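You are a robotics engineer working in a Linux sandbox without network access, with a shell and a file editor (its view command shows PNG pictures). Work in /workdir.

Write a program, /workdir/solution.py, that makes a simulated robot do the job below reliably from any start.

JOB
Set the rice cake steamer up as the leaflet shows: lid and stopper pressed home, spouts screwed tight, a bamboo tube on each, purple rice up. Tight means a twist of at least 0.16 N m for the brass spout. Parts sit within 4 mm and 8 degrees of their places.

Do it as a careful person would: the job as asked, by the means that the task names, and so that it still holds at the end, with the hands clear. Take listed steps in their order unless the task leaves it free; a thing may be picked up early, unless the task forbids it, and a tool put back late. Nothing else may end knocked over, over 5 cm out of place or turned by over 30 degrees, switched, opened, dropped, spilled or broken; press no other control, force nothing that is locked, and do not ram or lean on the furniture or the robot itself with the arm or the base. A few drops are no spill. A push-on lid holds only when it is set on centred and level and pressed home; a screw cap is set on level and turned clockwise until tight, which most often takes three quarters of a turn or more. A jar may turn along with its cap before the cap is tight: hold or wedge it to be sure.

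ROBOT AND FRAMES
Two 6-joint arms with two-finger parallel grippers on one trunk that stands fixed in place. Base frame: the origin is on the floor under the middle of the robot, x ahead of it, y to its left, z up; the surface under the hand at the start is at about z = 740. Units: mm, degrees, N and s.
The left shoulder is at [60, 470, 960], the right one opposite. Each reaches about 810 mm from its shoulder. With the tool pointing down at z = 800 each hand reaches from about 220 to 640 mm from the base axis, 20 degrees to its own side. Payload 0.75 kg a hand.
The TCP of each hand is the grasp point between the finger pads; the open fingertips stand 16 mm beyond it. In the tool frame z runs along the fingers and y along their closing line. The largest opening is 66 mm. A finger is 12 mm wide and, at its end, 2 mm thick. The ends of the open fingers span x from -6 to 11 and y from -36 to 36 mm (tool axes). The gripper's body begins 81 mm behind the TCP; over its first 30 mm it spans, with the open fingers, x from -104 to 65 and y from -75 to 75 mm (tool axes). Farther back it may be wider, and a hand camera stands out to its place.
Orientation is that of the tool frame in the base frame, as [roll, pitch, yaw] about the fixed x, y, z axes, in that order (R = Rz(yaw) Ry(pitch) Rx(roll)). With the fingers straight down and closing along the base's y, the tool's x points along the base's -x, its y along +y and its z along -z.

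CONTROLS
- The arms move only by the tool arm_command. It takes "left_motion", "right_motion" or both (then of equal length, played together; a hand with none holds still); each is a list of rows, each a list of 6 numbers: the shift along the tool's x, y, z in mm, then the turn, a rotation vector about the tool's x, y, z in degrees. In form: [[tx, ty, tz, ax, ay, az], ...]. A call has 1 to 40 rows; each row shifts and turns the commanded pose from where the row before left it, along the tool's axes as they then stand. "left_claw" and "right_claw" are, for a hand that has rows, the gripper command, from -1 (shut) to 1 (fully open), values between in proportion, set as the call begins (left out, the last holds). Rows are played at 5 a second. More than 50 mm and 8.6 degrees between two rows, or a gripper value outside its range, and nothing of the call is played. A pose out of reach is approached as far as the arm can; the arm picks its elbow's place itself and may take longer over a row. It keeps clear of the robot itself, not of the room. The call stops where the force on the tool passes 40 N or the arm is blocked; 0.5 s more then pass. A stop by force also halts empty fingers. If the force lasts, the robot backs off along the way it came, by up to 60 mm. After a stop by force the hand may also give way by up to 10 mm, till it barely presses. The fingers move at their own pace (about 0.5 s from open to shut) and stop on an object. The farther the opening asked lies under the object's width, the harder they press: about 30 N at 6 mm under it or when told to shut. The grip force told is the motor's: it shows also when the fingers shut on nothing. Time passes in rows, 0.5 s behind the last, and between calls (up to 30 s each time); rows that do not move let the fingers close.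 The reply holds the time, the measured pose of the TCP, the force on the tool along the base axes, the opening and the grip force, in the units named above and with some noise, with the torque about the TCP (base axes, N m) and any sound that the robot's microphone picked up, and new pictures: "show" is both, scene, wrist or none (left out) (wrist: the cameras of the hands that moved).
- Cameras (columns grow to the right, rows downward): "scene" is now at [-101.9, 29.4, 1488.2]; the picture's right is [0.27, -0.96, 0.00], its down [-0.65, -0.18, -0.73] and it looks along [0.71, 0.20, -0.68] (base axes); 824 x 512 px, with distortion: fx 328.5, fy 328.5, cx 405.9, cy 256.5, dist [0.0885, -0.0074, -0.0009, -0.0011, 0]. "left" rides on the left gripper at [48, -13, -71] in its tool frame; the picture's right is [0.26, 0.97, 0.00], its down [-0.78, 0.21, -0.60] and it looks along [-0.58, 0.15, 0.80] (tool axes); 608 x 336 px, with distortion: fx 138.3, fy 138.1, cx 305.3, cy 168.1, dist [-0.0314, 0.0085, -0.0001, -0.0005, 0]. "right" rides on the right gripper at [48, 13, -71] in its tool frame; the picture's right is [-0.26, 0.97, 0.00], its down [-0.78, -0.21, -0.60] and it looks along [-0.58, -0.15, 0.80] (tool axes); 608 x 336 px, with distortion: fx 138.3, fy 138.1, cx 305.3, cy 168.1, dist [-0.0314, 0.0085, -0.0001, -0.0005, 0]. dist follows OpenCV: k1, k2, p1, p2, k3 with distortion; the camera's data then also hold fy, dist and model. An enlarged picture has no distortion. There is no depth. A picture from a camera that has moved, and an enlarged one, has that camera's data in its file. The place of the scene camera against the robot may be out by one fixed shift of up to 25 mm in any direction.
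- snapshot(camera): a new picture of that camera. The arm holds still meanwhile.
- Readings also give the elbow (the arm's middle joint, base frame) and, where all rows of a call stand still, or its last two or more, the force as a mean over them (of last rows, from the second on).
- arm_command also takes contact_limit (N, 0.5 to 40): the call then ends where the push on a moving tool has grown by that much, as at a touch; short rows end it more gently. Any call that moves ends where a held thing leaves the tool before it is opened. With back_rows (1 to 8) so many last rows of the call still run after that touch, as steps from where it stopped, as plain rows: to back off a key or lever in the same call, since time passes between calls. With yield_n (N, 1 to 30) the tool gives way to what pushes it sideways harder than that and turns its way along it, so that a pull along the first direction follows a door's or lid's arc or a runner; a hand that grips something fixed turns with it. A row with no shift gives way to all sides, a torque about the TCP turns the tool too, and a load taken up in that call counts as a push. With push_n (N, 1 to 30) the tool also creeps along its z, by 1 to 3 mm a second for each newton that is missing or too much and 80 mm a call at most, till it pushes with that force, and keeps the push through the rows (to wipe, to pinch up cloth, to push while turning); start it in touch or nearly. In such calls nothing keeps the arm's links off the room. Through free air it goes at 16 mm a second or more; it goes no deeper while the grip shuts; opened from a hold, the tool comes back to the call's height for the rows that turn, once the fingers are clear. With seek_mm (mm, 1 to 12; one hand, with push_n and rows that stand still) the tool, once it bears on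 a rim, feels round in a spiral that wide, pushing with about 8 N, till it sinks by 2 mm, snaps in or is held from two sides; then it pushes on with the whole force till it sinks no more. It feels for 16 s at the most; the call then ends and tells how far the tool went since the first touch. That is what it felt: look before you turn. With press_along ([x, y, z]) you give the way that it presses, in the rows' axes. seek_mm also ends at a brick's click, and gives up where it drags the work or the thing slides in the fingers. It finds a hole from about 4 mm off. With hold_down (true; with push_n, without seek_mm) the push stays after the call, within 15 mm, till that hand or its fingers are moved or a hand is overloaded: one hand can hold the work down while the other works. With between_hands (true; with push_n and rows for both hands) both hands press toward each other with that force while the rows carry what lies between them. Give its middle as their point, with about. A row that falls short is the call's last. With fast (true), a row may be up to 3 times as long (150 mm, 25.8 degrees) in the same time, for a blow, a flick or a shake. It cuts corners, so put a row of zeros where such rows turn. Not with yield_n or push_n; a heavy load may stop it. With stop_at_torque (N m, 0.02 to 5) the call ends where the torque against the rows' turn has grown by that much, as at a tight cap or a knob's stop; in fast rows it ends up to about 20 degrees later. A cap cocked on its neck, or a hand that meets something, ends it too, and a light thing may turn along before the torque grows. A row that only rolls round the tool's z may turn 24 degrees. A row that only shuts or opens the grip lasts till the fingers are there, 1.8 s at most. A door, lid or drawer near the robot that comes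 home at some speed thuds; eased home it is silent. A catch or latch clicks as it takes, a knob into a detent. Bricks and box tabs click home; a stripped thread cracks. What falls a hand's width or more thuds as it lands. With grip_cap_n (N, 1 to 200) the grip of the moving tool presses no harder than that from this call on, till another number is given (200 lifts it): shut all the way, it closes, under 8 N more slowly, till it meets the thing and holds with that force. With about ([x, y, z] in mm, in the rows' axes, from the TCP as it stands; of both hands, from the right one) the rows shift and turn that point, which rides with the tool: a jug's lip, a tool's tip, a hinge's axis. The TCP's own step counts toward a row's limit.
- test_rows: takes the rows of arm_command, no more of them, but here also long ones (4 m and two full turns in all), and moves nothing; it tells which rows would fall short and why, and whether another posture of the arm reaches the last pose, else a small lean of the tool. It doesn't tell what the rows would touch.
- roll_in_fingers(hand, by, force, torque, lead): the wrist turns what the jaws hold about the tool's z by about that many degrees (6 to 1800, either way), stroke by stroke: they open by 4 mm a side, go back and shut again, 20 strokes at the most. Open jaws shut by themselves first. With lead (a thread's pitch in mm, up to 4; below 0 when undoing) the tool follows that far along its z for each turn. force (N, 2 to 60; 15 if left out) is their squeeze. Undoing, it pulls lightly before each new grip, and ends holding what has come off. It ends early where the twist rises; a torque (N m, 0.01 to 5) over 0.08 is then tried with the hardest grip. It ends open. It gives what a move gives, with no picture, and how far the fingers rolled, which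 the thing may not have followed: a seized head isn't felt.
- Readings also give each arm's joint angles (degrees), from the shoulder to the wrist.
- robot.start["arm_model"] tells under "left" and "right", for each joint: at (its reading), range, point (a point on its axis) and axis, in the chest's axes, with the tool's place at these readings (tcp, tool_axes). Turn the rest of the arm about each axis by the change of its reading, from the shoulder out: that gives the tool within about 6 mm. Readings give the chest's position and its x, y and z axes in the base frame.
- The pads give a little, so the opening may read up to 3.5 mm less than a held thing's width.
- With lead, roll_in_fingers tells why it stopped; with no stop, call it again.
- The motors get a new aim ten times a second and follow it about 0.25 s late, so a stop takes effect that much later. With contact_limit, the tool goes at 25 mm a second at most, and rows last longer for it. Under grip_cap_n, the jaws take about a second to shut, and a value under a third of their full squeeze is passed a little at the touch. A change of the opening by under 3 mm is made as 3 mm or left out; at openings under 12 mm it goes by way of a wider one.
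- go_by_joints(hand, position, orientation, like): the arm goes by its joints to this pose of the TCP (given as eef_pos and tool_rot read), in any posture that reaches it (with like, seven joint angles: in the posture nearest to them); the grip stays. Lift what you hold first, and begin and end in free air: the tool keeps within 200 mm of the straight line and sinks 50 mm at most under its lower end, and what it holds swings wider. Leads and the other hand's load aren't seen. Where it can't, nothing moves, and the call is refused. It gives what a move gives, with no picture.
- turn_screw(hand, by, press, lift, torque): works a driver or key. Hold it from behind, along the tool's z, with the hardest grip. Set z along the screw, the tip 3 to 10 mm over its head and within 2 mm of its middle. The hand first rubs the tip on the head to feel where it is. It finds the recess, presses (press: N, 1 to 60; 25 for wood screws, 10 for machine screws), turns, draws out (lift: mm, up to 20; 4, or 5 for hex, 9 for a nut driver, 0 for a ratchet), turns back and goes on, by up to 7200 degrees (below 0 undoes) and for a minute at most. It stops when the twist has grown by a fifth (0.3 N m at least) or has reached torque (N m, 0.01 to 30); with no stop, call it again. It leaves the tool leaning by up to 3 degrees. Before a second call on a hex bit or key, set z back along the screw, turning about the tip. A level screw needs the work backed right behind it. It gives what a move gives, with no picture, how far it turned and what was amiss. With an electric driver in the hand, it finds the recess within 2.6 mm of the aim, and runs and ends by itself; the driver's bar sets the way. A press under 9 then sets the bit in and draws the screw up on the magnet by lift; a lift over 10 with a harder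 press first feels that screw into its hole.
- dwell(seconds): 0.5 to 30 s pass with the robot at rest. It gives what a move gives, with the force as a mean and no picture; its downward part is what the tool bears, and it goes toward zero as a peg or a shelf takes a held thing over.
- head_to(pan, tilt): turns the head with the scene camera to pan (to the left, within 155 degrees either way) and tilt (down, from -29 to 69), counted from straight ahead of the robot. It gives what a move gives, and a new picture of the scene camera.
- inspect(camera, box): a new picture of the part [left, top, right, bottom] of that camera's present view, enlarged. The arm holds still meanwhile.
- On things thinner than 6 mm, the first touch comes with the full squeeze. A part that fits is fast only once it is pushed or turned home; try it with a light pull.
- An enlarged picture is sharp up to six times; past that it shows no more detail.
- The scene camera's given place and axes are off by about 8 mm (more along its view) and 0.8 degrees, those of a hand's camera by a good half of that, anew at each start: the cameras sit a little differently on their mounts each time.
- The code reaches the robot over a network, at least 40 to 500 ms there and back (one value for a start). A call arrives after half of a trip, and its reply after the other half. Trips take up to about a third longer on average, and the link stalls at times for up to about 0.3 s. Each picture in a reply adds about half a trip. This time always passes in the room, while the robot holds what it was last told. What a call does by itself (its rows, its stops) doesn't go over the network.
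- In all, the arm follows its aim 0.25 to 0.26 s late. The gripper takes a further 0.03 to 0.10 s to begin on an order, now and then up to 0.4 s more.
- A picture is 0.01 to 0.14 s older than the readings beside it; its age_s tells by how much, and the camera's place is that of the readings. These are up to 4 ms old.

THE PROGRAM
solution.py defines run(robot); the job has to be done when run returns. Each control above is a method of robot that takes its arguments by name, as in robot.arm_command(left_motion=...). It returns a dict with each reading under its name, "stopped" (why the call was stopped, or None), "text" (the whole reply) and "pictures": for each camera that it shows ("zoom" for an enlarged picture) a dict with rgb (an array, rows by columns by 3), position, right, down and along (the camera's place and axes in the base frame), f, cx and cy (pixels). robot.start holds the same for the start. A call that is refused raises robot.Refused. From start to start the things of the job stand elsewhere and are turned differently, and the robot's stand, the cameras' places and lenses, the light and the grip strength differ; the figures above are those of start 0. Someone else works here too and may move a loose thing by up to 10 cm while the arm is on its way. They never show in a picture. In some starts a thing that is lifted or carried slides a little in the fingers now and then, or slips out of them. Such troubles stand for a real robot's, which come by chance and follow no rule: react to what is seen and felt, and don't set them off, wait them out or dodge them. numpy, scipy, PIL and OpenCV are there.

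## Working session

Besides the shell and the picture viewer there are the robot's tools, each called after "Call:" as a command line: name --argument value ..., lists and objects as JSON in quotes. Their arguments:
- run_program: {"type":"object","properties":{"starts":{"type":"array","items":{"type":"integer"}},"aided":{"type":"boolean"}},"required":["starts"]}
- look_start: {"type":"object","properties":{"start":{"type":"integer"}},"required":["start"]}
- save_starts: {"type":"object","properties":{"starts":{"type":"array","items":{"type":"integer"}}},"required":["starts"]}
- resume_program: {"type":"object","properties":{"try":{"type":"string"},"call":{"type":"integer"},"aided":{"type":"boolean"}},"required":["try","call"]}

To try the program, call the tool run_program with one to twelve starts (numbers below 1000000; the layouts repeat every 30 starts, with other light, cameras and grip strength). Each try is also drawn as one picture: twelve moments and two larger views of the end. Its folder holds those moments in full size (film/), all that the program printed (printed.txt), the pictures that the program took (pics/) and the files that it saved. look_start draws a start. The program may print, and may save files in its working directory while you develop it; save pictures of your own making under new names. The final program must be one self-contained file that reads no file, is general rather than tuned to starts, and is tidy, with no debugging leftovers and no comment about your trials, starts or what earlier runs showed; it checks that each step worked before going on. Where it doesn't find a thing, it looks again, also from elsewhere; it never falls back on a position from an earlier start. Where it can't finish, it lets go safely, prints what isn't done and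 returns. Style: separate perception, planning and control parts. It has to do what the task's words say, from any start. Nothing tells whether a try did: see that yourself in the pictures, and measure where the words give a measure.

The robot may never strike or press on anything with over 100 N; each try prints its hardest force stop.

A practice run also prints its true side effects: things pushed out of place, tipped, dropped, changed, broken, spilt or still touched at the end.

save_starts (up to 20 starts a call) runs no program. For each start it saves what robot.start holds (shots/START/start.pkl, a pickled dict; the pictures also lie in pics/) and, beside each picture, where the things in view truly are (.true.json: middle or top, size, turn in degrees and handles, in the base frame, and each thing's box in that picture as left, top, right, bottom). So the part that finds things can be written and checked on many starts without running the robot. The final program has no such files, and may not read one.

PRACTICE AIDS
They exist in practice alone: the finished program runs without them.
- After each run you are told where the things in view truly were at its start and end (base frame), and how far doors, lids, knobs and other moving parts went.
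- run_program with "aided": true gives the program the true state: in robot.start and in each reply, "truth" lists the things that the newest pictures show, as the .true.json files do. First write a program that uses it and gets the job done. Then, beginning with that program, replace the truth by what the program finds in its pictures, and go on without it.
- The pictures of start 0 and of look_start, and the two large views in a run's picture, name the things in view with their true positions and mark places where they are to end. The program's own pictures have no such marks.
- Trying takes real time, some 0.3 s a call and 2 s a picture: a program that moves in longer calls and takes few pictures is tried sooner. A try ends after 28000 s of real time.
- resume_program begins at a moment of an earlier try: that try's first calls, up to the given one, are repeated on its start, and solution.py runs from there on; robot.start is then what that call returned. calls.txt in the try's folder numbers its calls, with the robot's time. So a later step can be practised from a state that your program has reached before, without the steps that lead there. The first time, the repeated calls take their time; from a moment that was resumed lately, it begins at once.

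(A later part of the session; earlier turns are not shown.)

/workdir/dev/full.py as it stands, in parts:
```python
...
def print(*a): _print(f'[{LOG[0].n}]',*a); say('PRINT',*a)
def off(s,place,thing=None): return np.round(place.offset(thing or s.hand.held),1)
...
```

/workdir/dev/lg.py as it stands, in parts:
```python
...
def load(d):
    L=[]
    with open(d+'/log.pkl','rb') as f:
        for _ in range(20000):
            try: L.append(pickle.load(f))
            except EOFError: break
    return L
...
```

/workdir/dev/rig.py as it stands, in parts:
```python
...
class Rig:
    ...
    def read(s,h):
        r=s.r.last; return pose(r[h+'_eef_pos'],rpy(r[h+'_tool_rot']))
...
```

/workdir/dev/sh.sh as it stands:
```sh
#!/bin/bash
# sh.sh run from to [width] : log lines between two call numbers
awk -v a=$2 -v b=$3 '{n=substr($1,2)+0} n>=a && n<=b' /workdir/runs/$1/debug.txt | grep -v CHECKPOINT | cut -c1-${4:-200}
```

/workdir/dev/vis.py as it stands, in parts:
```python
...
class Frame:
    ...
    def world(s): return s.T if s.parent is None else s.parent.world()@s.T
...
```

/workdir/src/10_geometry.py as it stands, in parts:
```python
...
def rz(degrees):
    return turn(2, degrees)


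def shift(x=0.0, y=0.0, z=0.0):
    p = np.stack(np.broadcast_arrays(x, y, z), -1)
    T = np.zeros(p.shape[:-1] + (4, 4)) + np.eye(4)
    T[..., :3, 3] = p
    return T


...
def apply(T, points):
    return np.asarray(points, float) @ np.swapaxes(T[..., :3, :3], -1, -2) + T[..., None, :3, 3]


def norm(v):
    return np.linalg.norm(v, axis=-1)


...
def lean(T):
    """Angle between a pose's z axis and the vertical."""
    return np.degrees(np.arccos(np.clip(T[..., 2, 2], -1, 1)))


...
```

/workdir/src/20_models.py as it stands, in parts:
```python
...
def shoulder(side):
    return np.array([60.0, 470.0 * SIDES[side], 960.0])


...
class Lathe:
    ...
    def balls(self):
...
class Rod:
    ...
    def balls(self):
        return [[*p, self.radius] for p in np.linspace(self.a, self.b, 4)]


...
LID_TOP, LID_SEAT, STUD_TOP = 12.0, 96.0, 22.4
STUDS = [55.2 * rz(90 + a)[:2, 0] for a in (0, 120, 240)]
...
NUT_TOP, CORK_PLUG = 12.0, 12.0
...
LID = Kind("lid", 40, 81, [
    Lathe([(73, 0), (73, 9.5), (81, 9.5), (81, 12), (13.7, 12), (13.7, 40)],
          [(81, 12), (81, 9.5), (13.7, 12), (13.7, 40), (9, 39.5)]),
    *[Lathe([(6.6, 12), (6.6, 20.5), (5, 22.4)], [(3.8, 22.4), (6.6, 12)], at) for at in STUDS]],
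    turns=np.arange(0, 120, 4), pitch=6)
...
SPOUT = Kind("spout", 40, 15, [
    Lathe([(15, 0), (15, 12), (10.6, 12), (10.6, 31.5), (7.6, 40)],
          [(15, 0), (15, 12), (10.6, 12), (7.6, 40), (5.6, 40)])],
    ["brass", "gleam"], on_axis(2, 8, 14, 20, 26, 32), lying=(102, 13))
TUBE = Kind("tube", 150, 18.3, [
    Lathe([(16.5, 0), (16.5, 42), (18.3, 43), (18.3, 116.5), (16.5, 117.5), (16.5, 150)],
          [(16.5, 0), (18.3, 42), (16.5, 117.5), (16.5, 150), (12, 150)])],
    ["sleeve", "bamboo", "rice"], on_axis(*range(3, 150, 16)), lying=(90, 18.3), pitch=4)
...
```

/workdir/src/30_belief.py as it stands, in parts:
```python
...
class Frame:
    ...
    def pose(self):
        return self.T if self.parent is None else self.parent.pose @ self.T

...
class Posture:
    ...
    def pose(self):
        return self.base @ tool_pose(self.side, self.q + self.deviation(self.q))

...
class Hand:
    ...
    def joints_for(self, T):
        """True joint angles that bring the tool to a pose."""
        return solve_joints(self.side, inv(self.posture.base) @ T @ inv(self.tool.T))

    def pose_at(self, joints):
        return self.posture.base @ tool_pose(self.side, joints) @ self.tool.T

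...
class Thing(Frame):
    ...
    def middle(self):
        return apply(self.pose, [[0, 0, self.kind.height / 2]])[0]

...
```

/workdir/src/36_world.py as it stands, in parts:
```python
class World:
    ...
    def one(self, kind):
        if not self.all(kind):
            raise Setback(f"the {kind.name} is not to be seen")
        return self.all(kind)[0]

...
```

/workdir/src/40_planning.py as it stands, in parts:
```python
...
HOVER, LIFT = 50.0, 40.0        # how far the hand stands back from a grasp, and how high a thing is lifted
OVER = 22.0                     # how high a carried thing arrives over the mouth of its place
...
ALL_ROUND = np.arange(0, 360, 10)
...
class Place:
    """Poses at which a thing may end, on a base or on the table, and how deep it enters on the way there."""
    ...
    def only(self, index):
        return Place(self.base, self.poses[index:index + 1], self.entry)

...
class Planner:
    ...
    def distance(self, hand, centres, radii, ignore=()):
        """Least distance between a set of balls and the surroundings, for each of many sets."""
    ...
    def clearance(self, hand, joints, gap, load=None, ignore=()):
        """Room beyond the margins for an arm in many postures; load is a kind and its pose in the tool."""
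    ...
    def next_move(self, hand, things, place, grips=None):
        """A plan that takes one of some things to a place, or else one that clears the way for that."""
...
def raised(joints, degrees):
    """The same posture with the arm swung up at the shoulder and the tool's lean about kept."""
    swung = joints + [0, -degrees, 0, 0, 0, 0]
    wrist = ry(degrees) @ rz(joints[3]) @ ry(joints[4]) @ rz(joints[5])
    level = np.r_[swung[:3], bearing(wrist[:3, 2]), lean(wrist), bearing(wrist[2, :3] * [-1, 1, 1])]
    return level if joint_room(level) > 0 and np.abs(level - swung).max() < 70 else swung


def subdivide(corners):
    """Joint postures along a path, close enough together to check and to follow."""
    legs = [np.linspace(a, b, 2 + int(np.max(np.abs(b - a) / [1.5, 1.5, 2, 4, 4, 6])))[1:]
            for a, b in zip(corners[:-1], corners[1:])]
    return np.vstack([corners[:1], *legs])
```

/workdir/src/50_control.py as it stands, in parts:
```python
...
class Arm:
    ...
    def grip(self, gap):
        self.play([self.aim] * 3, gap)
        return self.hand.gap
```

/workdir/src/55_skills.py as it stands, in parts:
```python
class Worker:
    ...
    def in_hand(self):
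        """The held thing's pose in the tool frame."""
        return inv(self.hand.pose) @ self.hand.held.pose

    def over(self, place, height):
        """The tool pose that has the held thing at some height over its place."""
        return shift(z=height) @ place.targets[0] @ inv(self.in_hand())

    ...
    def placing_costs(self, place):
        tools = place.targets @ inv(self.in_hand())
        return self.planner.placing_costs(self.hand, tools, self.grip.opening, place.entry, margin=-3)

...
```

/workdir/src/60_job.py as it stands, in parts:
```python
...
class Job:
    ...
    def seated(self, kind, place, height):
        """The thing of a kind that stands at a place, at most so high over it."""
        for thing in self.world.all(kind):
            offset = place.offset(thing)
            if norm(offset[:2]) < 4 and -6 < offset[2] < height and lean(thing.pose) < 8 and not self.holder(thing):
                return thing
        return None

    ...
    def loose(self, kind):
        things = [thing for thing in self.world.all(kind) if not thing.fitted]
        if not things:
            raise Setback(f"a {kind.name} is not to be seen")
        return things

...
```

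```bash
cd /workdir; dev/sh.sh 023_start42 160 186 220 | grep -v "match\|   vs"; echo; dev/sh.sh 023_start44 495 510 220 | grep -v "match\|   vs"; ls runs/023_start42/ck* runs/023_start44/ck* | tr '\n' ' '
```

```text
[160 418s]  press [-0. -0. -4.] l [479.9 104.5 872.2] err [ 0.1  0.2 -0.1] [-0.1 -0.2  0.1] F [ 3.6 -2.7 12.4] T [-0.05  0.15  0.01] gap 29.0 33.3
[161 423s]    reply: stopped in row 16 (left hand): the torque grew by the amount asked; the commanded pose is now the measured one
[161 423s] ROLL -57.5 {'stop_at_torque': 0.09} True l [483.4 103.4 871.9]  F [-2.2  1.8  1.1] T [-0.1  -0.14 -0.16] gap 29.0 33.3
[167 435s]  follow l [479.  105.6 867.4] err [-0.5  0.3 -4.5] [0.2 0.1 1. ] F [ 4.1 -3.8 -0.2] T [0.06 0.08 0.03] gap 40.9 0.0
[168 437s]  follow l [479.4 105.7 868.2] err [-0.   0.5 -3.7] [0.1 0.1 1. ] F [ 2.5 -2.   0.4] T [ 0.06  0.06 -0.01] gap 40.9 0.0
[169 438s]  follow l [479.  105.7 866.3] err [-0.4  0.5 -5.6] [0.2 0.1 0.9] F [ 4.5 -2.9  1.1] T [ 0.07  0.07 -0.03] gap 40.9 0.1
[170 441s]  follow l [479.2 105.7 866.3] err [-0.1  0.5 -5.5] [0.3 0.2 1. ] F [ 4.6 -3.   4.5] T [-0.04  0.13 -0.01] gap 40.7 0.0
[170 441s] SQUEEZE spout [3.5 0.2 5.8]
[172 444s]  press [-0. -0. -6.] l [479.  105.7 866.2] err [ 0.2  0.3 -0.2] [-0.1 -0.   0.5] F [ 5.4 -5.1 16.3] T [-0.1   0.04 -0.2 ] gap 28.8 32.8
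[173 446s]    reply: stopped in row 3 (left hand): the torque grew by the amount asked; the commanded pose is now the measured one
[173 446s] ROLL -162.2 {'stop_at_torque': 0.22} True l [478.9 105.7 866.3]  F [-2.5  1.5  0.8] T [-0.05 -0.17 -0.2 ] gap 28.8 33.3
[176 448s] SEAT spout [0.9 0.1 1.1] lean 1.3
[177 453s]  follow l [477.2 105.5 912.7] err [-1.1 -0.2 -3.7] [0.3 0.2 0.7] F [ 0.8 -0.4  0.1] T [ 0.08  0.04 -0.02] gap 40.7 0.0
[177 453s] STEP real 672 blu[475,328,746]l0 gre[492,-290,750]l0 boi[426,92,793]l0 lid[426,92,857]l0F lea[713,97,871]l0 tub[559,-224,819]l0 tub[478,-356,818]l0 tub[403,-262,819]l0 spo[481,103,869]l0F spo[583,-293,757]l102
[179 460s]  follow l [ 289.3  449.3 1060.8] err [-0.8 -0.7  0.8] [ 0.  -0.3  0. ] F [-0.9 -0.6  1.1] T [-0.01  0.02  0.01] gap 40.7 0.0
[179 460s] TAKE right spout [ 583.01 -292.84  757.32] cost 6.1 pitch 120 roll 0 h 25 aux True
[179 460s] PRINT Setback: no free path for the right arm
[184 468s] STOCK blu[474,326,746]l0 gre[491,-288,750]l0 boi[427,92,793]l0 lid[427,92,857]l0F lea[710,95,871]l0 tub[559,-224,819]l0 tub[478,-356,818]l0 tub[403,-262,819]l0 spo[482,103,869]l0F spo[582,-292,757]l102 sto[597
[184 468s] STEP real 701 blu[474,326,746]l0 gre[491,-288,750]l0 boi[427,92,793]l0 lid[427,92,857]l0F lea[710,95,871]l0 tub[559,-224,819]l0 tub[478,-356,818]l0 tub[403,-262,819]l0 spo[482,103,869]l0F spo[582,-292,757]l102
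[184 468s] TAKE right spout [ 581.8  -292.05  757.25] cost 7.2 pitch 120 roll 0 h 25 aux True
[184 468s] PRINT Setback: no free path for the right arm

[495 1087s]  follow r [ 550.7 -405.7  877.8] err [ 3.  -0.5  1.4] [ 0.  -0.5  0.4] F [-1.6  0.7 -0.5] T [-0.01 -0.04 -0.1 ] gap 52.4 0.1
[496 1088s]  follow r [ 550.8 -405.8  876.9] err [ 3.3 -0.5  0.6] [-0.1 -0.4 -0. ] F [-1.5 -0.2 -0.8] T [-0.01 -0.03 -0.06] gap 52.4 0.1
[497 1090s]  follow r [ 548.9 -405.3  876. ] err [ 1.4 -0.1 -0.4] [-0.1 -0.2  0.3] F [-0.9  0.  -0.8] T [0.04 0.06 0.04] gap 52.4 0.0
[499 1094s]  follow r [ 564.  -387.8  864.9] err [ 6.3 -0.3  2.8] [-0.3 -1.1  0.3] F [ 1.8 -0.5 -0.7] T [ 0.   -0.03 -0.05] gap 52.4 0.0
[500 1095s]  follow r [ 559.  -387.4  862.6] err [1.3 0.1 0.6] [-0.1 -0.   0.1] F [-1.7  0.3  0.7] T [ 0.01  0.   -0.03] gap 52.4 0.1
[502 1099s]  follow r [ 575.  -371.5  854.1] err [ 6.9 -1.6  6.5] [-0.  -1.1  0.1] F [ 0.9  0.2 -0.5] T [ 0.01 -0.01 -0.06] gap 52.4 0.0
[503 1101s]  follow r [ 568.  -370.   847.1] err [-0.1 -0.2 -0.5] [ 0.1  0.1 -0.2] F [-1.7  0.2  1.3] T [-0.01 -0.03 -0.04] gap 52.4 0.1
[503 1101s] SQUEEZE tube [ 2.5 -0.  -0.1]
[504 1102s] TOOK gap 35.3
[505 1105s]  follow r [ 572.3 -369.8  890.7] err [3.9 0.2 3.2] [-0.2 -0.6  0.8] F [ 1.2 -0.2 -0.4] T [0.01 0.06 0.03] gap 35.3 32.9
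[506 1105s] HOLD [ 1.7 -0.1  1.5] axis [-0.82 -0.   -0.57]
[506 1105s] PRINT Setback: no free path for the right arm
[509 1110s]  follow r [ 574.1 -371.   932.8] err [ 3.2 -0.9  3.6] [-0.5 -0.6  0.5] F [ 3.3 -0.4 -1.2] T [-0.01  0.03  0.07] gap 35.3 32.7
[509 1110s] PRINT Setback: no free path for the right arm
runs/023_start42/ck_job_177.pkl runs/023_start42/ck_job_184.pkl runs/023_start42/ck_job_189.pkl runs/023_start42/ck_job_194.pkl runs/023_start42/ck_job_199.pkl runs/023_start42/ck_job_204.pkl runs/023_start42/ck_job_32.pkl runs/023_start42/ck_job_64.pkl runs/023_start42/ck_job_76.pkl runs/023_start42/ck_job_98.pkl runs/023_start44/ck_job_118.pkl runs/023_start44/ck_job_203.pkl runs/023_start44/ck_job_226.pkl runs/023_start44/ck_job_27.pkl runs/023_start44/ck_job_325.pkl runs/023_start44/ck_job_348.pkl runs/023_start44/ck_job_428.pkl runs/023_start44/ck_job_459.pkl runs/023_start44/ck_job_492.pkl runs/023_start44/ck_job_61.pkl runs/023_start44/ck_job_73.pkl runs/023_start44/ck_job_84.pkl runs/023_start44/ck_job_95.pkl 
```

```bash
cd /workdir; cat dev/p2.py dev/off.py dev/lg.py; nproc
```

```text
exec(open('/workdir/dev/p1.py').read().split("if __name__")[0])
def scramble(w,rng):
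    tr=w.one(GREEN_TRAY); move=w.all(TUBE)+w.all(SPOUT)
    keep=[min(w.all(TUBE),key=lambda t:norm(t.middle[:2]-apply(tr.pose,[[-70,60,0]])[0,:2])),min(w.all(SPOUT),key=lambda t:lean(t.pose))]
    for t in move:
        if t not in keep: t.lost=True
    for t in move:
        if t in keep: continue
        for _ in range(500):
            xy=apply(tr.pose,[[rng.uniform(-50,130),rng.uniform(-175,175),0]])[0,:2]; f=w.floor(xy[None])[0]
            T=shift(*f)@(rz(0) if t.kind is TUBE else SPOUT.resting(rng.uniform(0,360),102,13)); b=t.kind.balls(); c=apply(T,b[:,:3])
            ok=all((o.distance(c)-b[:,3]).min()>8 for o in w.things if o.kind not in FLAT)
            ok&=min((pc.distance(apply(inv(tr.pose),c))-b[:,3]).min() for pc in tr.kind.pieces if type(pc) is not Block)>0
            if ok and norm(xy-shoulder('right')[:2])<660: t.T=T; t.lost=False; break
for arg in sys.argv[1:]:
    st,_,seed=arg.partition(':'); w,p=mk(st); L,R=w.hands.values(); lid,bo=w.one(LID),w.one(BOILER); t0=time.process_time(); out=[]
    if seed: scramble(w,np.random.default_rng(int(seed)+int(st)*1000))
    studs=np.c_[STUDS,[12]*3]
    opts=[(p.boiler_move(apply(bo.pose@rz(a),studs)),a) for a in (0,60)]; (move,c),a=min(opts,key=lambda o:o[0][1])
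    lid.T=bo.pose@shift(z=LID_SEAT)@rz(a); lid.attach(bo); bo.T=shift(*move)@bo.T
    stage=(rz([30,150,270])@shift(52,0,LID_TOP)); stage=stage[norm((lid.pose@stage)[:,:2,3]-shoulder('left')[:2])<UPRIGHT_REACH+5]
    order=list(np.argsort(norm(apply(lid.pose,studs)-shoulder('right'))))
    try:
      for kind in (SPOUT,TUBE):
        todo=w.all(kind); left=list(order)
        for _ in range(12):
            if not todo: break
            k=left[-1]
            place=Place(lid,(stage[:,None]@rz(ALL_ROUND)).reshape(-1,4,4)) if kind is SPOUT else Place(lid,shift(*studs[k]+12*UP)@rz(ALL_ROUND),28)
            pl=p.next_move(R,todo,place); t=pl.thing
            if not pl: raise Setback("no way")
            if pl.place is place:
                out.append(t.kind.name[:2]+' '+desc(pl)); todo.remove(t); left.pop(); t.T=lid.pose@shift(*studs[k]+12*UP*(kind is TUBE)); t.attach(lid); t.fitted=True
            else:
                was=t.middle; t.T=pl.place.targets[0]; out.append(f"MOVE({t.kind.name[:2]} {desc(pl)} {was[0]:.0f},{was[1]:.0f}>{t.middle[0]:.0f},{t.middle[1]:.0f})")
    except Setback as e: out.append(f'FAIL {e} '+' '.join(f'{t.middle.round()} {bearing(t.pose[:3,2]):.0f}' for t in todo))
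    if seed: out=[o if o[0]=='F' else 'M'+o[5] for o in out if o[0] in 'MF']
    print(arg,' '.join(out),'%.0fs'%(time.process_time()-t0),flush=True)
import glob,json,pickle,sys,os
for f in sorted(glob.glob('/workdir/src/*.py')): exec(open(f).read())
exec(open('/workdir/dev/tools.py').read())
sys.path.insert(0,'/workdir/dev')
from PIL import Image
Match=_Match
def say(*a): pass
def loadpic(f):
    d=json.load(open(f[:-4]+'.json')); d={k:(np.array(v) if isinstance(v,list) else v) for k,v in d.items()}
    d['rgb']=np.array(Image.open(f).convert('RGB')); d['file']=f; return d
def loadlog(run):
    run=run if '/' in run else '/workdir/runs/'+run; L=[]
    with open(run+'/log.pkl','rb') as f:
        for _ in range(100000):
            try: L.append(pickle.load(f))
            except EOFError: break
    files=sorted(glob.glob(run+'/pics/*.png')); k=0; last=None
    for n,kw,d in L:
        if 'left_eef_pos' in d: last=d
        d['state']=last; names=list(d['pictures']); grp=files[k:k+len(names)]; k+=len(names)
        for nm in names:
            c=[f for f in grp if f.endswith(nm+'.png')]
            if c: d['pictures'][nm]['file']=c[0]
    return L
class Fixed:
    def __init__(s,T): s.pose=T
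def plainview(f):
    p=loadpic(f); return View(p,Fixed(camera_pose(p)))
def overlay(view,items,z=1):
    im=cv2.resize((255*(view.rgb/255)**.75).astype(np.uint8),None,fx=z,fy=z,interpolation=cv2.INTER_CUBIC)
    for k,T in items:
        o=Outline(view,k,T)
        if len(o):
            for u,v in ((o.at(T)[0]+.5)*z).astype(int): im[v,u]=(0,255,255)
    return im
def sheet(ims,cols,f='/workdir/viz/m.png'):
    h=max(i.shape[0] for i in ims); w=max(i.shape[1] for i in ims); rows=-(-len(ims)//cols); o=np.zeros((rows*h,cols*w,3),np.uint8)
    for k,i in enumerate(ims): o[k//cols*h:k//cols*h+i.shape[0],k%cols*w:k%cols*w+i.shape[1]]=i
    Image.fromarray(o).save(f)
def response(view,kind,T):
    o=Outline(view,kind,T); px,n,_=o.at(T); off,w=view.edges(px,n,3); return (w*np.exp(-.5*(off/1.2)**2)).max(1).mean()
import pickle,sys,numpy as np
np.set_printoptions(precision=2,suppress=True,linewidth=220)
def load(d):
    L=[]
    with open(d+'/log.pkl','rb') as f:
        for _ in range(20000):
            try: L.append(pickle.load(f))
            except EOFError: break
    return L
if __name__=='__main__':
    L=load(sys.argv[1]); base=int(sys.argv[5]) if len(sys.argv)>5 else 0
    side=sys.argv[4]
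    for i in range(int(sys.argv[2]),int(sys.argv[3])+1):
        n,kw,d=L[i-base]
        if side+'_eef_pos' not in d: print(i,n); continue
        rows=np.array(kw.get(side+'_motion',[[0]*6]))
        print(i,n,len(rows),rows.sum(0),'q',np.array(d[side+'_joint angles']),np.array(d[side+'_eef_pos']),np.array(d[side+'_tool_rot']),d[side+'_finger_gap'],d['t'])
2
```

```bash
cd /workdir; cat > dev/r1.py <<'EOF'
exec(open('/workdir/dev/off.py').read())
class Dummy:
    class Refused(Exception): pass
    start={'text':'','pictures':{}}
def ck(path):
    class U(pickle.Unpickler):
        def persistent_load(s,i): return Dummy if i=='robot' else globals()[i[2:]]
    with open('/workdir/runs/'+path,'rb') as f: return U(f).load()
def explain(p,hand,path,gap,load=None):
    for q in path:
        c,r=hand.balls(q); pal=p.distance(hand,c[None],r)[0]
        print(np.round(q),np.round(hand.pose_at(q)[:3,3]),'clear %.1f'%p.clearance(hand,q[None],gap,load)[0],'palm+limb %.1f'%pal)
EOF
cat > dev/r2.py <<'EOF'
exec(open('/workdir/dev/r1.py').read())
job=ck('023_start42/ck_job_184.pkl'); w,p=job.world,job.planner
R=w.hands['right']; lid=w.one(LID)
gaps = rz([30, 150, 270]) @ shift(52, 0, LID_TOP)
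place = Place(lid, (gaps[:, None] @ rz(ALL_ROUND)).reshape(-1, 4, 4))
plan=p.next_move(R,job.loose(SPOUT),place)
goal=plan.thing.pose@plan.grasp@shift(z=-HOVER)
print(R.gap,plan.grip.opening,R.joints,R.joints_for(goal))
for g in (R.gap,plan.grip.opening): print(g,p.clearance(R,R.joints_for(goal)[None],g))
explain(p,R,subdivide(np.array([raised(R.joints_for(goal),35),R.joints_for(goal)])),R.gap)
job=ck('023_start44/ck_job_492.pkl')
print([ (t.kind.name,t.middle.round()) for t in job.world.things])
EOF
timeout 300 python3 dev/r2.py; dev/sh.sh 023_start44 490 494 420 | grep -v "match\|   vs"
```

```text
34.7 31.2 [  5.37 -23.69 113.64  -0.35  90.     5.58] [ 14.    39.68  80.45  16.12  46.76 -49.71]
34.7 [2.26]
31.2 [2.26]
[ 14.   5.  80.  12.  81. -40.] [ 465. -328. 1091.] clear 52.0 palm+limb 60.0
[ 14.   6.  80.  12.  79. -41.] [ 472. -326. 1081.] clear 52.0 palm+limb 60.0
[ 14.   8.  80.  12.  78. -41.] [ 480. -324. 1071.] clear 52.0 palm+limb 60.0
[ 14.   9.  80.  12.  77. -42.] [ 487. -322. 1061.] clear 52.0 palm+limb 60.0
[ 14.  11.  80.  13.  75. -42.] [ 494. -320. 1050.] clear 52.0 palm+limb 60.0
[ 14.  12.  80.  13.  74. -42.] [ 501. -318. 1040.] clear 52.0 palm+limb 60.0
[ 14.  13.  80.  13.  72. -43.] [ 507. -316. 1029.] clear 52.0 palm+limb 60.0
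[ 14.  15.  80.  13.  71. -43.] [ 513. -314. 1018.] clear 52.0 palm+limb 60.0
[ 14.  16.  80.  13.  69. -44.] [ 519. -312. 1007.] clear 52.0 palm+limb 60.0
[ 14.  18.  80.  13.  68. -44.] [ 525. -311.  996.] clear 52.0 palm+limb 60.0
[ 14.  19.  80.  14.  67. -44.] [ 530. -309.  985.] clear 52.0 palm+limb 60.0
[ 14.  21.  80.  14.  65. -45.] [ 535. -308.  973.] clear 52.0 palm+limb 60.0
[ 14.  22.  80.  14.  64. -45.] [ 540. -307.  961.] clear 52.0 palm+limb 60.0
[ 14.  24.  80.  14.  62. -45.] [ 545. -306.  950.] clear 52.0 palm+limb 60.0
[ 14.  25.  80.  14.  61. -46.] [ 549. -305.  938.] clear 52.0 palm+limb 60.0
[ 14.  27.  80.  15.  60. -46.] [ 553. -304.  926.] clear 49.0 palm+limb 60.0
[ 14.  28.  80.  15.  58. -47.] [ 557. -303.  913.] clear 44.1 palm+limb 60.0
[ 14.  29.  80.  15.  57. -47.] [ 560. -302.  901.] clear 42.2 palm+limb 50.6
[ 14.  31.  80.  15.  55. -47.] [ 563. -302.  889.] clear 31.0 palm+limb 39.0
[ 14.  32.  80.  15.  54. -48.] [ 566. -301.  876.] clear 20.0 palm+limb 28.0
[ 14.  34.  80.  15.  52. -48.] [ 568. -301.  864.] clear 10.0 palm+limb 18.0
[ 14.  35.  80.  16.  51. -49.] [ 571. -301.  851.] clear 2.3 palm+limb 10.3
[ 14.  37.  80.  16.  50. -49.] [ 573. -301.  839.] clear -0.4 palm+limb 7.6
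[ 14.  38.  80.  16.  48. -49.] [ 574. -301.  826.] clear 1.1 palm+limb 9.1
[ 14.  40.  80.  16.  47. -50.] [ 575. -301.  813.] clear 2.3 palm+limb 10.3
[('blue tray', array([545., 315., 746.])), ('green tray', array([ 534., -289.,  750.])), ('boiler', array([425., 124., 793.])), ('lid', array([425., 124., 857.])), ('leaflet', array([768., -93., 871.])), ('tube', array([ 567., -371.,  820.])), ('tube', array([457., 169., 936.])), ('tube', array([ 599., -334.,  820.])), ('spout', array([370., 129., 870.])), ('spout', array([449.,  74., 870.])), ('spout', array([458., 169., 869.])), ('stopper', array([425., 124., 880.]))]
[491 1074s]  follow r [424.1 138.7 981.3] err [ 1.2 -0.4 -4.1] [-0.3  0.2 -0.3] F [ 0.1 -1.8 -0.9] T [0.08 0.01 0.05] gap 52.4 0.0
[492 1074s] STEP real 1401 blu[545,315,746]l0 gre[534,-289,750]l0 boi[425,124,793]l0 lid[425,124,857]l0F lea[768,-93,871]l0 tub[567,-371,820]l0 tub[457,169,936]l0 tub[599,-334,820]l0 spo[370,129,870]l0F spo[449,74,870]l0F spo[458,169,869]l0F sto[425,124,880]l1F
[492 1074s] TAKE right tube [ 567.05 -371.45  820.07] cost 2.1 pitch 55 roll 0 h 100 aux False
[493 1084s]  follow r [ 532.8 -401.5  971.1] err [ 3.8  0.5 -2.6] [-0.  -0.4  0.5] F [ 0.9  0.3 -0.5] T [-0.01  0.01  0.02] gap 52.4 0.1
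```

```bash
cd /workdir; cat > dev/r2.py <<'EOF'
exec(open('/workdir/dev/r1.py').read())
for path,k in (('023_start44/ck_job_509.pkl',0),):
    import os
    c=sorted(glob.glob('/workdir/runs/023_start44/ck_job_5*'))
    print(c)
print(sorted(glob.glob('/workdir/runs/023_start37/ck_job_5*')),sorted(glob.glob('/workdir/runs/023_start45/ck_job_5*')),sorted(glob.glob('/workdir/runs/023_start32/ck_job_2*')))
EOF
timeout 300 python3 dev/r2.py; dev/sh.sh 023_start44 506 532 200 | grep -v "match\|   vs"; dev/sh.sh 023_start37 505 545 200 | grep -v "match\|   vs"; dev/sh.sh 023_start45 560 580 200 | grep -v "match\|   vs";  dev/sh.sh 023_start32 220 240 200 | grep -v "match\|   vs"
```

```text
[]
['/workdir/runs/023_start37/ck_job_501.pkl', '/workdir/runs/023_start37/ck_job_522.pkl', '/workdir/runs/023_start37/ck_job_529.pkl', '/workdir/runs/023_start37/ck_job_536.pkl', '/workdir/runs/023_start37/ck_job_543.pkl', '/workdir/runs/023_start37/ck_job_562.pkl', '/workdir/runs/023_start37/ck_job_569.pkl'] ['/workdir/runs/023_start45/ck_job_526.pkl', '/workdir/runs/023_start45/ck_job_557.pkl', '/workdir/runs/023_start45/ck_job_575.pkl'] ['/workdir/runs/023_start32/ck_job_214.pkl', '/workdir/runs/023_start32/ck_job_234.pkl', '/workdir/runs/023_start32/ck_job_245.pkl', '/workdir/runs/023_start32/ck_job_27.pkl']
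[506 1105s] HOLD [ 1.7 -0.1  1.5] axis [-0.82 -0.   -0.57]
[506 1105s] PRINT Setback: no free path for the right arm
[509 1110s]  follow r [ 574.1 -371.   932.8] err [ 3.2 -0.9  3.6] [-0.5 -0.6  0.5] F [ 3.3 -0.4 -1.2] T [-0.01  0.03  0.07] gap 35.3 32.7
[509 1110s] PRINT Setback: no free path for the right arm
[512 1115s]  follow r [ 575.8 -370.6  976. ] err [2.3 0.7 3.5] [-0.3 -0.8  0.6] F [ 2.4  0.5 -0.1] T [-0.05 -0.04 -0.04] gap 35.3 32.7
[512 1115s] PRINT Setback: no free path for the right arm
[515 1120s]  follow r [ 577.2 -369.8 1016.6] err [2.  1.1 1.4] [-0.3 -0.3  0.8] F [ 2.4  0.6 -1. ] T [-0.02  0.03  0.06] gap 35.3 32.9
[515 1120s] PRINT Setback: no free path for the right arm
[518 1125s]  follow r [ 578.7 -369.7 1059. ] err [ 1.9 -0.1  2.8] [-0.4 -0.6  0.1] F [ 2.7 -0.4 -0.1] T [-0.04 -0.03 -0.01] gap 35.3 32.6
[518 1125s] PRINT Setback: no free path for the right arm
[521 1130s]  follow r [ 577.9 -369.6 1102.5] err [-0.3  0.2  2.5] [-0.5 -0.6  0.4] F [ 2.6 -0.8 -0.2] T [0.   0.1  0.04] gap 35.3 32.8
[521 1130s] PRINT Setback: no free path for the right arm
[524 1134s]  follow r [ 579.2 -370.1 1140.9] err [ 1.8 -0.5 -0.8] [-0.7 -0.   0.3] F [ 2.8 -1.   1. ] T [-0.04  0.07  0.05] gap 35.3 33.0
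[524 1134s] PRINT Setback: no free path for the right arm
[525 1143s]  follow r [ 436.6 -259.1  868.6] err [1.6 0.7 0.3] [ 0.6 -0.1 -0.1] F [ 1.3  2.  -0.9] T [ 0.   -0.01  0.01] gap 35.3 32.9
[526 1143s] HOLD [ 1.3 -0.2  1.8] axis [-0.84 -0.   -0.55]
[527 1146s]  follow r [ 435.  -258.8  850.4] err [ 0.2  0.5 -0.7] [ 0.2  0.  -0.1] F [ 0.5  2.6 -1.5] T [-0.01 -0.01 -0.02] gap 35.3 33.2
[527 1146s] BROUGHT [0.2 0.9 4.3] lean 0.3 q [ 51.  40.  90. -52.  83. 133.]
[528 1148s]  follow r [ 436.5 -259.1  846.8] err [ 1.1 -0.1  1.7] [-0.2  0.2  0.1] F [-0.4 -1.9  2.4] T [-0.01 -0.06  0.07] gap 35.3 33.7
[528 1148s] LOWERED to -1 [ 0.8 -0.5  0.7] F [-0.4 -1.9  2.4]
[530 1152s]  follow r [ 415.3 -219.4  875.5] err [-0.3  3.2  1.3] [ 0.9  0.5 -0.2] F [ 0.3  2.3 -0.9] T [0.08 0.02 0.02] gap 52.4 0.1
[532 1159s]  follow r [ 289.5 -448.1 1061.2] err [-0.3  1.4  1.2] [ 0.3 -0.2  0.4] F [-2.3  0.3 -1.7] T [ 0.05 -0.09 -0.02] gap 52.4 0.0
[532 1159s] PRINT Not done: tube, 1 of 3 fitted.
[532 1159s] END real 1489
[506 1274s]  follow r [ 415.3 -143.   855.8] err [ 1.4 -1.9 -1.1] [ 0.   0.2 -0.1] F [ 0.4  0.7 -0.8] T [-0.02  0.    0.05] gap 52.5 0.0
[508 1277s]  follow r [ 432.4 -152.7  841.1] err [ 0.7 -1.4 -1.5] [-0.3  0.3  0.1] F [ 0.3  0.3 -0.2] T [-0.02  0.    0.  ] gap 52.5 0.1
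[509 1279s]  follow r [ 430.  -151.4  841.1] err [-1.7 -0.1 -1.5] [-0.4  0.3  0. ] F [ 0.7  1.2 -0.1] T [-0.05  0.01 -0.05] gap 52.5 0.1
[510 1280s]  follow r [ 431.5 -152.6  840.8] err [-0.2 -1.3 -1.8] [-0.1  0.2  0. ] F [ 1.1  0.6 -1.3] T [0.06 0.   0.06] gap 52.5 0.0
[511 1282s]  follow r [ 430.4 -152.   840.7] err [-1.3 -0.7 -1.9] [-0.2  0.3 -0. ] F [ 0.1  1.9 -0.4] T [-0.04  0.   -0.04] gap 52.5 0.0
[512 1283s]  follow r [ 431.9 -152.2  841.6] err [ 0.2 -0.9 -1. ] [-0.1 -0.1 -0. ] F [ 1.5  1.6 -1.2] T [-0.06  0.   -0.07] gap 52.5 0.0
[512 1283s] SQUEEZE tube [ 3.5 -0.7 -1. ]
[513 1285s] TOOK gap 35.4
[514 1288s]  follow r [ 428.3 -154.5  874.3] err [-2.6 -2.  -6.6] [-0.5  0.9 -0.1] F [ 0.  -1.7 -1.6] T [0.03 0.04 0.07] gap 35.4 33.1
[515 1288s] HOLD [ 4.6 -0.1 -1.5] axis [ 0.81  0.02 -0.58]
[515 1288s] PRINT Setback: no free path for the right arm
[518 1294s]  follow r [ 425.4 -156.5  907.8] err [-2.2 -2.  -6.7] [-0.5  0.8 -0.2] F [ 0.2 -0.5 -1.6] T [0.06 0.04 0.01] gap 35.4 32.6
[519 1298s]  follow r [ 288.4 -388.8 1055.8] err [-1.5  1.2 -4.2] [ 0.2  0.3 -0. ] F [-0.3  0.  -0.7] T [0.04 0.   0.04] gap 35.4 32.9
[522 1298s] STOCK blu[394,365,746]l1 gre[376,-226,750]l0 boi[400,71,793]l0 lid[399,71,858]l0F lea[597,136,872]l1 tub[371,119,937]l0F tub[289,-390,1035]l2 tub[454,72,937]l0F spo[372,23,870]l0F spo[372,
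[522 1298s] STEP real 1671 blu[394,365,746]l1 gre[376,-226,750]l0 boi[400,71,793]l0 lid[399,71,858]l0F lea[597,136,872]l1 tub[371,119,937]l0F tub[289,-390,1035]l2 tub[454,72,937]l0F spo[372,23,870]l0F
[522 1298s] PRINT Setback: no free path for the right arm
[525 1308s]  follow r [ 286.5 -390.5 1090.9] err [-1.6 -0.9 -3.8] [-0.2  0.3 -0.1] F [ 0.2 -1.  -1.6] T [0.01 0.01 0.01] gap 35.4 32.7
[526 1310s]  follow r [ 289.1 -389.4 1056.6] err [-0.9  0.6 -3.4] [-0.4  0.3 -0.2] F [ 1.3 -0.6 -1.1] T [ 0.04 -0.04  0.04] gap 35.4 33.3
[529 1310s] STOCK blu[394,366,746]l1 gre[376,-226,750]l0 boi[400,71,793]l0 lid[400,71,858]l0F lea[596,136,872]l1 tub[371,119,937]l0F tub[289,-391,1036]l2 tub[454,72,937]l0F spo[372,24,870]l0F spo[372,
[529 1310s] STEP real 1687 blu[394,366,746]l1 gre[376,-226,750]l0 boi[400,71,793]l0 lid[400,71,858]l0F lea[596,136,872]l1 tub[371,119,937]l0F tub[289,-391,1036]l2 tub[454,72,937]l0F spo[372,24,870]l0F
[529 1310s] PRINT Setback: no free path for the right arm
[532 1320s]  follow r [ 287.5 -391.2 1093.5] err [-1.3 -1.6 -2.5] [-0.3  0.1 -0.1] F [-0.9 -0.6 -2.4] T [ 0.03 -0.04  0.05] gap 35.4 32.8
[533 1322s]  follow r [ 290.  -390.7 1058.1] err [-0.  -0.7 -1.9] [-0.4  0.2 -0.2] F [1.6 1.6 0.1] T [ 0.02  0.03 -0.03] gap 35.4 32.9
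[536 1322s] STOCK blu[394,366,746]l1 gre[376,-226,750]l0 boi[400,71,793]l0 lid[400,72,858]l0F lea[596,136,872]l1 tub[371,119,937]l0F tub[290,-392,1038]l3 tub[454,72,937]l0F spo[372,24,870]l0F spo[372,
[536 1322s] STEP real 1704 blu[394,366,746]l1 gre[376,-226,750]l0 boi[400,71,793]l0 lid[400,72,858]l0F lea[596,136,872]l1 tub[371,119,937]l0F tub[290,-392,1038]l3 tub[454,72,937]l0F spo[372,24,870]l0F
[536 1322s] PRINT Setback: no free path for the right arm
[539 1332s]  follow r [ 287.8 -392.4 1093.9] err [-1.6 -1.3 -3.3] [-0.3  0.1 -0.4] F [-0.2 -1.2 -2.2] T [0.04 0.01 0.02] gap 35.4 33.1
[540 1335s]  follow r [ 289.8 -390.8 1058.8] err [-0.2 -0.8 -1.2] [ 0.1 -0.  -0.3] F [ 1.   0.4 -0.4] T [ 0.05  0.03 -0.01] gap 35.4 32.9
[543 1335s] STOCK blu[394,366,746]l1 gre[376,-226,750]l0 boi[400,71,793]l0 lid[400,72,858]l0F lea[596,135,872]l1 tub[372,119,937]l0F tub[290,-392,1038]l3 tub[454,72,937]l0F spo[372,24,870]l0F spo[372,
[543 1335s] STEP real 1721 blu[394,366,746]l1 gre[376,-226,750]l0 boi[400,71,793]l0 lid[400,72,858]l0F lea[596,135,872]l1 tub[372,119,937]l0F tub[290,-392,1038]l3 tub[454,72,937]l0F spo[372,24,870]l0F
[545 1350s]  follow r [ 345.3   -2.  1090.3] err [-1.2 -1.4 -0.3] [-0.7 -0.2  0.2] F [-0.3 -0.7 -0.7] T [-0.08 -0.03  0.03] gap 35.4 32.7
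[561 1225s]    reply: stops so far: 2, the hardest at 43 N
[561 1225s]  follow r [ 422.6 -246.9  870.1] err [-0.3 -1.2 -0.6] [ 0.2  0.2 -0.2] F [-1.3  0.1  0.1] T [ 0.02 -0.02  0.03] gap 52.8 0.1
[563 1229s]    reply: stops so far: 2, the hardest at 43 N
[563 1229s]  follow r [ 435.8 -261.   855.2] err [-0.5  0.5 -0.9] [ 0.1 -0.   0.3] F [-0.6 -0.3 -1.1] T [ 0.01 -0.03  0.  ] gap 52.8 0.1
[565 1232s]    reply: stops so far: 2, the hardest at 43 N
[565 1232s]  follow r [ 449.3 -277.9  841. ] err [-0.2 -0.8 -0.8] [-0.   0.1 -0.3] F [-0.6 -0.6 -0.9] T [ 0.02 -0.04  0.05] gap 52.8 0.1
[565 1232s] SQUEEZE tube [ 3.3 -0.6 -0.9]
[566 1234s]    reply: stops so far: 2, the hardest at 43 N
[566 1234s] TOOK gap 35.2
[567 1236s]    reply: stops so far: 2, the hardest at 43 N
[567 1236s]  follow r [ 448.4 -276.5  881.3] err [-1.   1.3 -0. ] [ 0.6  0.2 -0.4] F [-0.4 -0.8 -1.4] T [0.04 0.04 0.  ] gap 35.2 32.9
[568 1236s] HOLD [ 3.1 -0.2 -1.1] axis [ 0.82  0.01 -0.58]
[568 1236s] PRINT Setback: no free path for the right arm
[569 1238s]    reply: stops so far: 2, the hardest at 43 N
[570 1239s]    reply: stops so far: 2, the hardest at 43 N
[571 1241s]    reply: stops so far: 2, the hardest at 43 N
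[571 1241s]  follow r [ 448.5 -275.3  921.3] err [-0.8  1.2 -0.7] [ 0.6  0.2 -0.3] F [-0.9 -0.1 -1. ] T [-0.02  0.05 -0.02] gap 35.2 33.4
[572 1245s]    reply: stops so far: 2, the hardest at 43 N
[572 1245s]  follow r [ 289.1 -391.  1061.4] err [-0.9 -1.   1.3] [ 0.9  0.  -0.3] F [-0.1 -1.6 -0.1] T [0.09 0.01 0.05] gap 35.2 33.1
[575 1245s] STOCK blu[441,274,745]l1 gre[454,-301,750]l1 boi[368,62,792]l0 lid[368,62,858]l0F lea[662,-70,873]l1 tub[501,-219,819]l0 tub[290,-391,1039]l2 tub[512,-317,819]l0 spo[344,12,870]l0F spo[424
[575 1245s] STEP real 1670 blu[441,274,745]l1 gre[454,-301,750]l1 boi[368,62,792]l0 lid[368,62,858]l0F lea[662,-70,873]l1 tub[501,-219,819]l0 tub[290,-391,1039]l2 tub[512,-317,819]l0 spo[344,12,870]l0
[575 1245s] PRINT Setback: no free path for the right arm
[576 1250s]    reply: stops so far: 2, the hardest at 43 N
[577 1251s]    reply: stops so far: 2, the hardest at 43 N
[578 1253s]    reply: stops so far: 2, the hardest at 43 N
[578 1253s]  follow r [ 291.2 -391.6 1102.6] err [ 1.7 -0.6  1. ] [ 0.1 -0.4  0. ] F [ 1.3  1.4 -0.7] T [ 0.02 -0.02  0.05] gap 35.2 32.6
[579 1255s]    reply: stops so far: 2, the hardest at 43 N
[579 1255s]  follow r [ 291.8 -389.  1058.5] err [ 1.8  1.  -1.5] [-0.2  0.4 -0. ] F [0.1 1.7 0.3] T [-0.06  0.06 -0.08] gap 35.2 32.8
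[580 1258s]    reply: stops so far: 2, the hardest at 43 N
[580 1258s]  follow r [ 388.9 -394.   864. ] err [-0.8  0.1  1.2] [-0.  0. -0.] F [ 0.4 -0.9 -1.2] T [-0.01  0.02 -0.03] gap 35.0 32.2
[220 518s]  follow r [ 547.7 -338.   792.1] err [ 1.3 -2.  -1.7] [-0.2 -0.2 -0.3] F [ 4.2 -0.3 -1.3] T [0.05 0.1  0.02] gap 34.8 0.1
[222 523s]  follow r [ 534.4 -319.   777.9] err [-1.4  0.1 -1.2] [-0.2  0.1  0.1] F [-0.7 -0.2 -0.5] T [0.05 0.1  0.02] gap 34.8 0.0
[224 527s]  follow r [ 525.5 -302.7  764.2] err [-0.1 -0.5  0.5] [-0.   0.1  0.1] F [-3.9 -0.7  0.8] T [ 0.01 -0.07 -0.05] gap 34.8 0.1
[224 527s] SQUEEZE spout [ 3.3 -0.4  7.6]
[225 529s] TOOK gap 19.9
[226 532s]  follow r [ 525.6 -302.8  798.7] err [-0.7 -0.2 -6.2] [-0.3  0.7 -0.1] F [ 1.4  0.  -1.4] T [0.04 0.02 0.  ] gap 19.9 27.1
[227 532s] HOLD [ 3.  -0.1  8.5] axis [ 0.76 -0.   -0.65]
[227 532s] PRINT Setback: no free path for the right arm
[230 541s]  follow r [ 525.4 -303.1  834.2] err [-0.1  0.  -4.6] [-0.2  0.4 -0. ] F [ 6.2  0.1 -2.3] T [0.03 0.03 0.01] gap 19.9 26.9
[231 546s]  follow r [ 290.5 -387.8 1057.5] err [ 0.5  2.  -2.8] [-0.3  0.8 -0.1] F [-1.3 -1.5 -0.9] T [-0.02  0.08  0.03] gap 19.7 27.2
[234 546s] STOCK blu[497,378,746]l1 gre[494,-210,750]l0 boi[423,101,792]l0 lid[423,102,857]l0F lea[711,59,871]l1 tub[556,-139,820]l0 tub[443,-290,820]l0 tub[594,-282,820]l0 spo[661,-228,754]l101 spo[4
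[234 546s] STEP real 768 blu[497,378,746]l1 gre[494,-210,750]l0 boi[423,101,792]l0 lid[423,102,857]l0F lea[711,59,871]l1 tub[556,-139,820]l0 tub[443,-290,820]l0 tub[594,-282,820]l0 spo[661,-228,754]l1
[235 562s]  follow r [360.8  77.4 986.3] err [ 2.1  0.3 -5.8] [-0.6  1.  -0.2] F [-0.7 -1.6 -2.1] T [0.06 0.02 0.09] gap 19.7 27.5
[237 566s]  follow r [366.4  96.7 898.9] err [ 3.4  0.1 -0.2] [-0.1  0.3 -0.2] F [ 0.1 -0.5 -1.3] T [-0.02 -0.03 -0.02] gap 19.7 27.4
[238 566s] HOLD [ 3.6 -0.   8.9] axis [ 0.74 -0.   -0.68]
[240 572s]  follow r [363.   96.9 882.4] err [0.2 0.5 0.3] [ 0.1  0.2 -0. ] F [ 0.  -0.8 -1.7] T [ 0.04 -0.01  0.07] gap 19.7 27.2
[240 572s] BROUGHT [0.1 0.5 5.3] lean 0.2 q [  72.   47.   64.  -50.   46. -103.]
```

```bash
cd /workdir; cat > dev/r2.py <<'EOF'
exec(open('/workdir/dev/r1.py').read())
for c in ('023_start37/ck_job_522.pkl','023_start45/ck_job_575.pkl'):
    job=ck(c); w,p=job.world,job.planner; R=w.hands['right']; W=job.workers['right']; lid=w.one(LID)
    studs = sorted(STUDS, key=lambda stud: -norm(apply(lid.pose, [[*stud, 0]])[0] - shoulder("right")))
    nozzles=[Place(lid, shift(*stud, LID_TOP+NUT_TOP) @ rz(ALL_ROUND), 28) for stud in studs]
    noz=[n for n in nozzles if job.seated(TUBE,n,3.5) is None][0]
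    costs=W.placing_costs(noz); print(costs)
    pl=noz.only(costs.argmin()); goal=R.joints_for(W.over(pl,pl.entry+OVER)); load=(TUBE,W.in_hand())
    print(R.joints,goal)
    path=subdivide(np.array([R.joints,goal])); print(np.round(lean(R.pose_at(path)@load[1])))
    print(np.round(p.clearance(R,path,R.gap,load)))
EOF
timeout 300 python3 dev/r2.py
```

```text
[0.77 0.77 0.82 0.94 1.35 2.87  inf 2.05 1.12 0.86 0.78 0.76 0.76 0.81  inf  inf  inf  inf  inf  inf  inf  inf  inf  inf  inf  inf  inf  inf  inf  inf  inf  inf  inf  inf 1.49 0.8 ]
[ 55.62 -14.7  122.7  -46.26  99.78 -61.39] [42.6  30.57 72.31 56.6  63.96 91.54]
[ 2.  5.  9. 14. 18. 22. 26. 30. 33. 36. 39. 41. 43. 44. 45. 46. 46. 46. 45. 44. 42. 40. 38. 35. 32. 28. 24. 20. 15. 10.  5.  0.]
[29. 35. 41. 47. 52. 52. 52. 52. 52. 52. 52. 52. 52. 52. 52. 52. 52. 52. 52. 52. 52. 52. 52. 52. 52. 42. 33. 24. 18. 14. 15. 20.]
[ inf  inf  inf  inf  inf  inf  inf  inf  inf  inf  inf  inf  inf  inf 0.98 0.85 0.86 1.02 1.51 2.49 2.03 1.22 0.92 0.84 0.86 1.47  inf  inf  inf  inf  inf  inf  inf  inf  inf  inf]
[ 56.31 -15.96 121.89 -46.76 100.54 -59.12] [ 45.16  36.52  61.26  51.09  51.71 109.39]
[ 2.  7. 12. 16. 21. 25. 29. 33. 37. 40. 43. 46. 49. 51. 53. 54. 55. 56. 56. 55. 55. 53. 52. 50. 47. 44. 41. 38. 34. 30. 25. 21. 16. 11.  5.  0.]
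[20. 26. 32. 39. 45. 51. 52. 52. 52. 52. 52. 52. 52. 52. 52. 52. 52. 52. 52. 52. 52. 52. 52. 52. 52. 52. 52. 52. 50. 44. 35. 27. 20. 16. 16. 19.]
```

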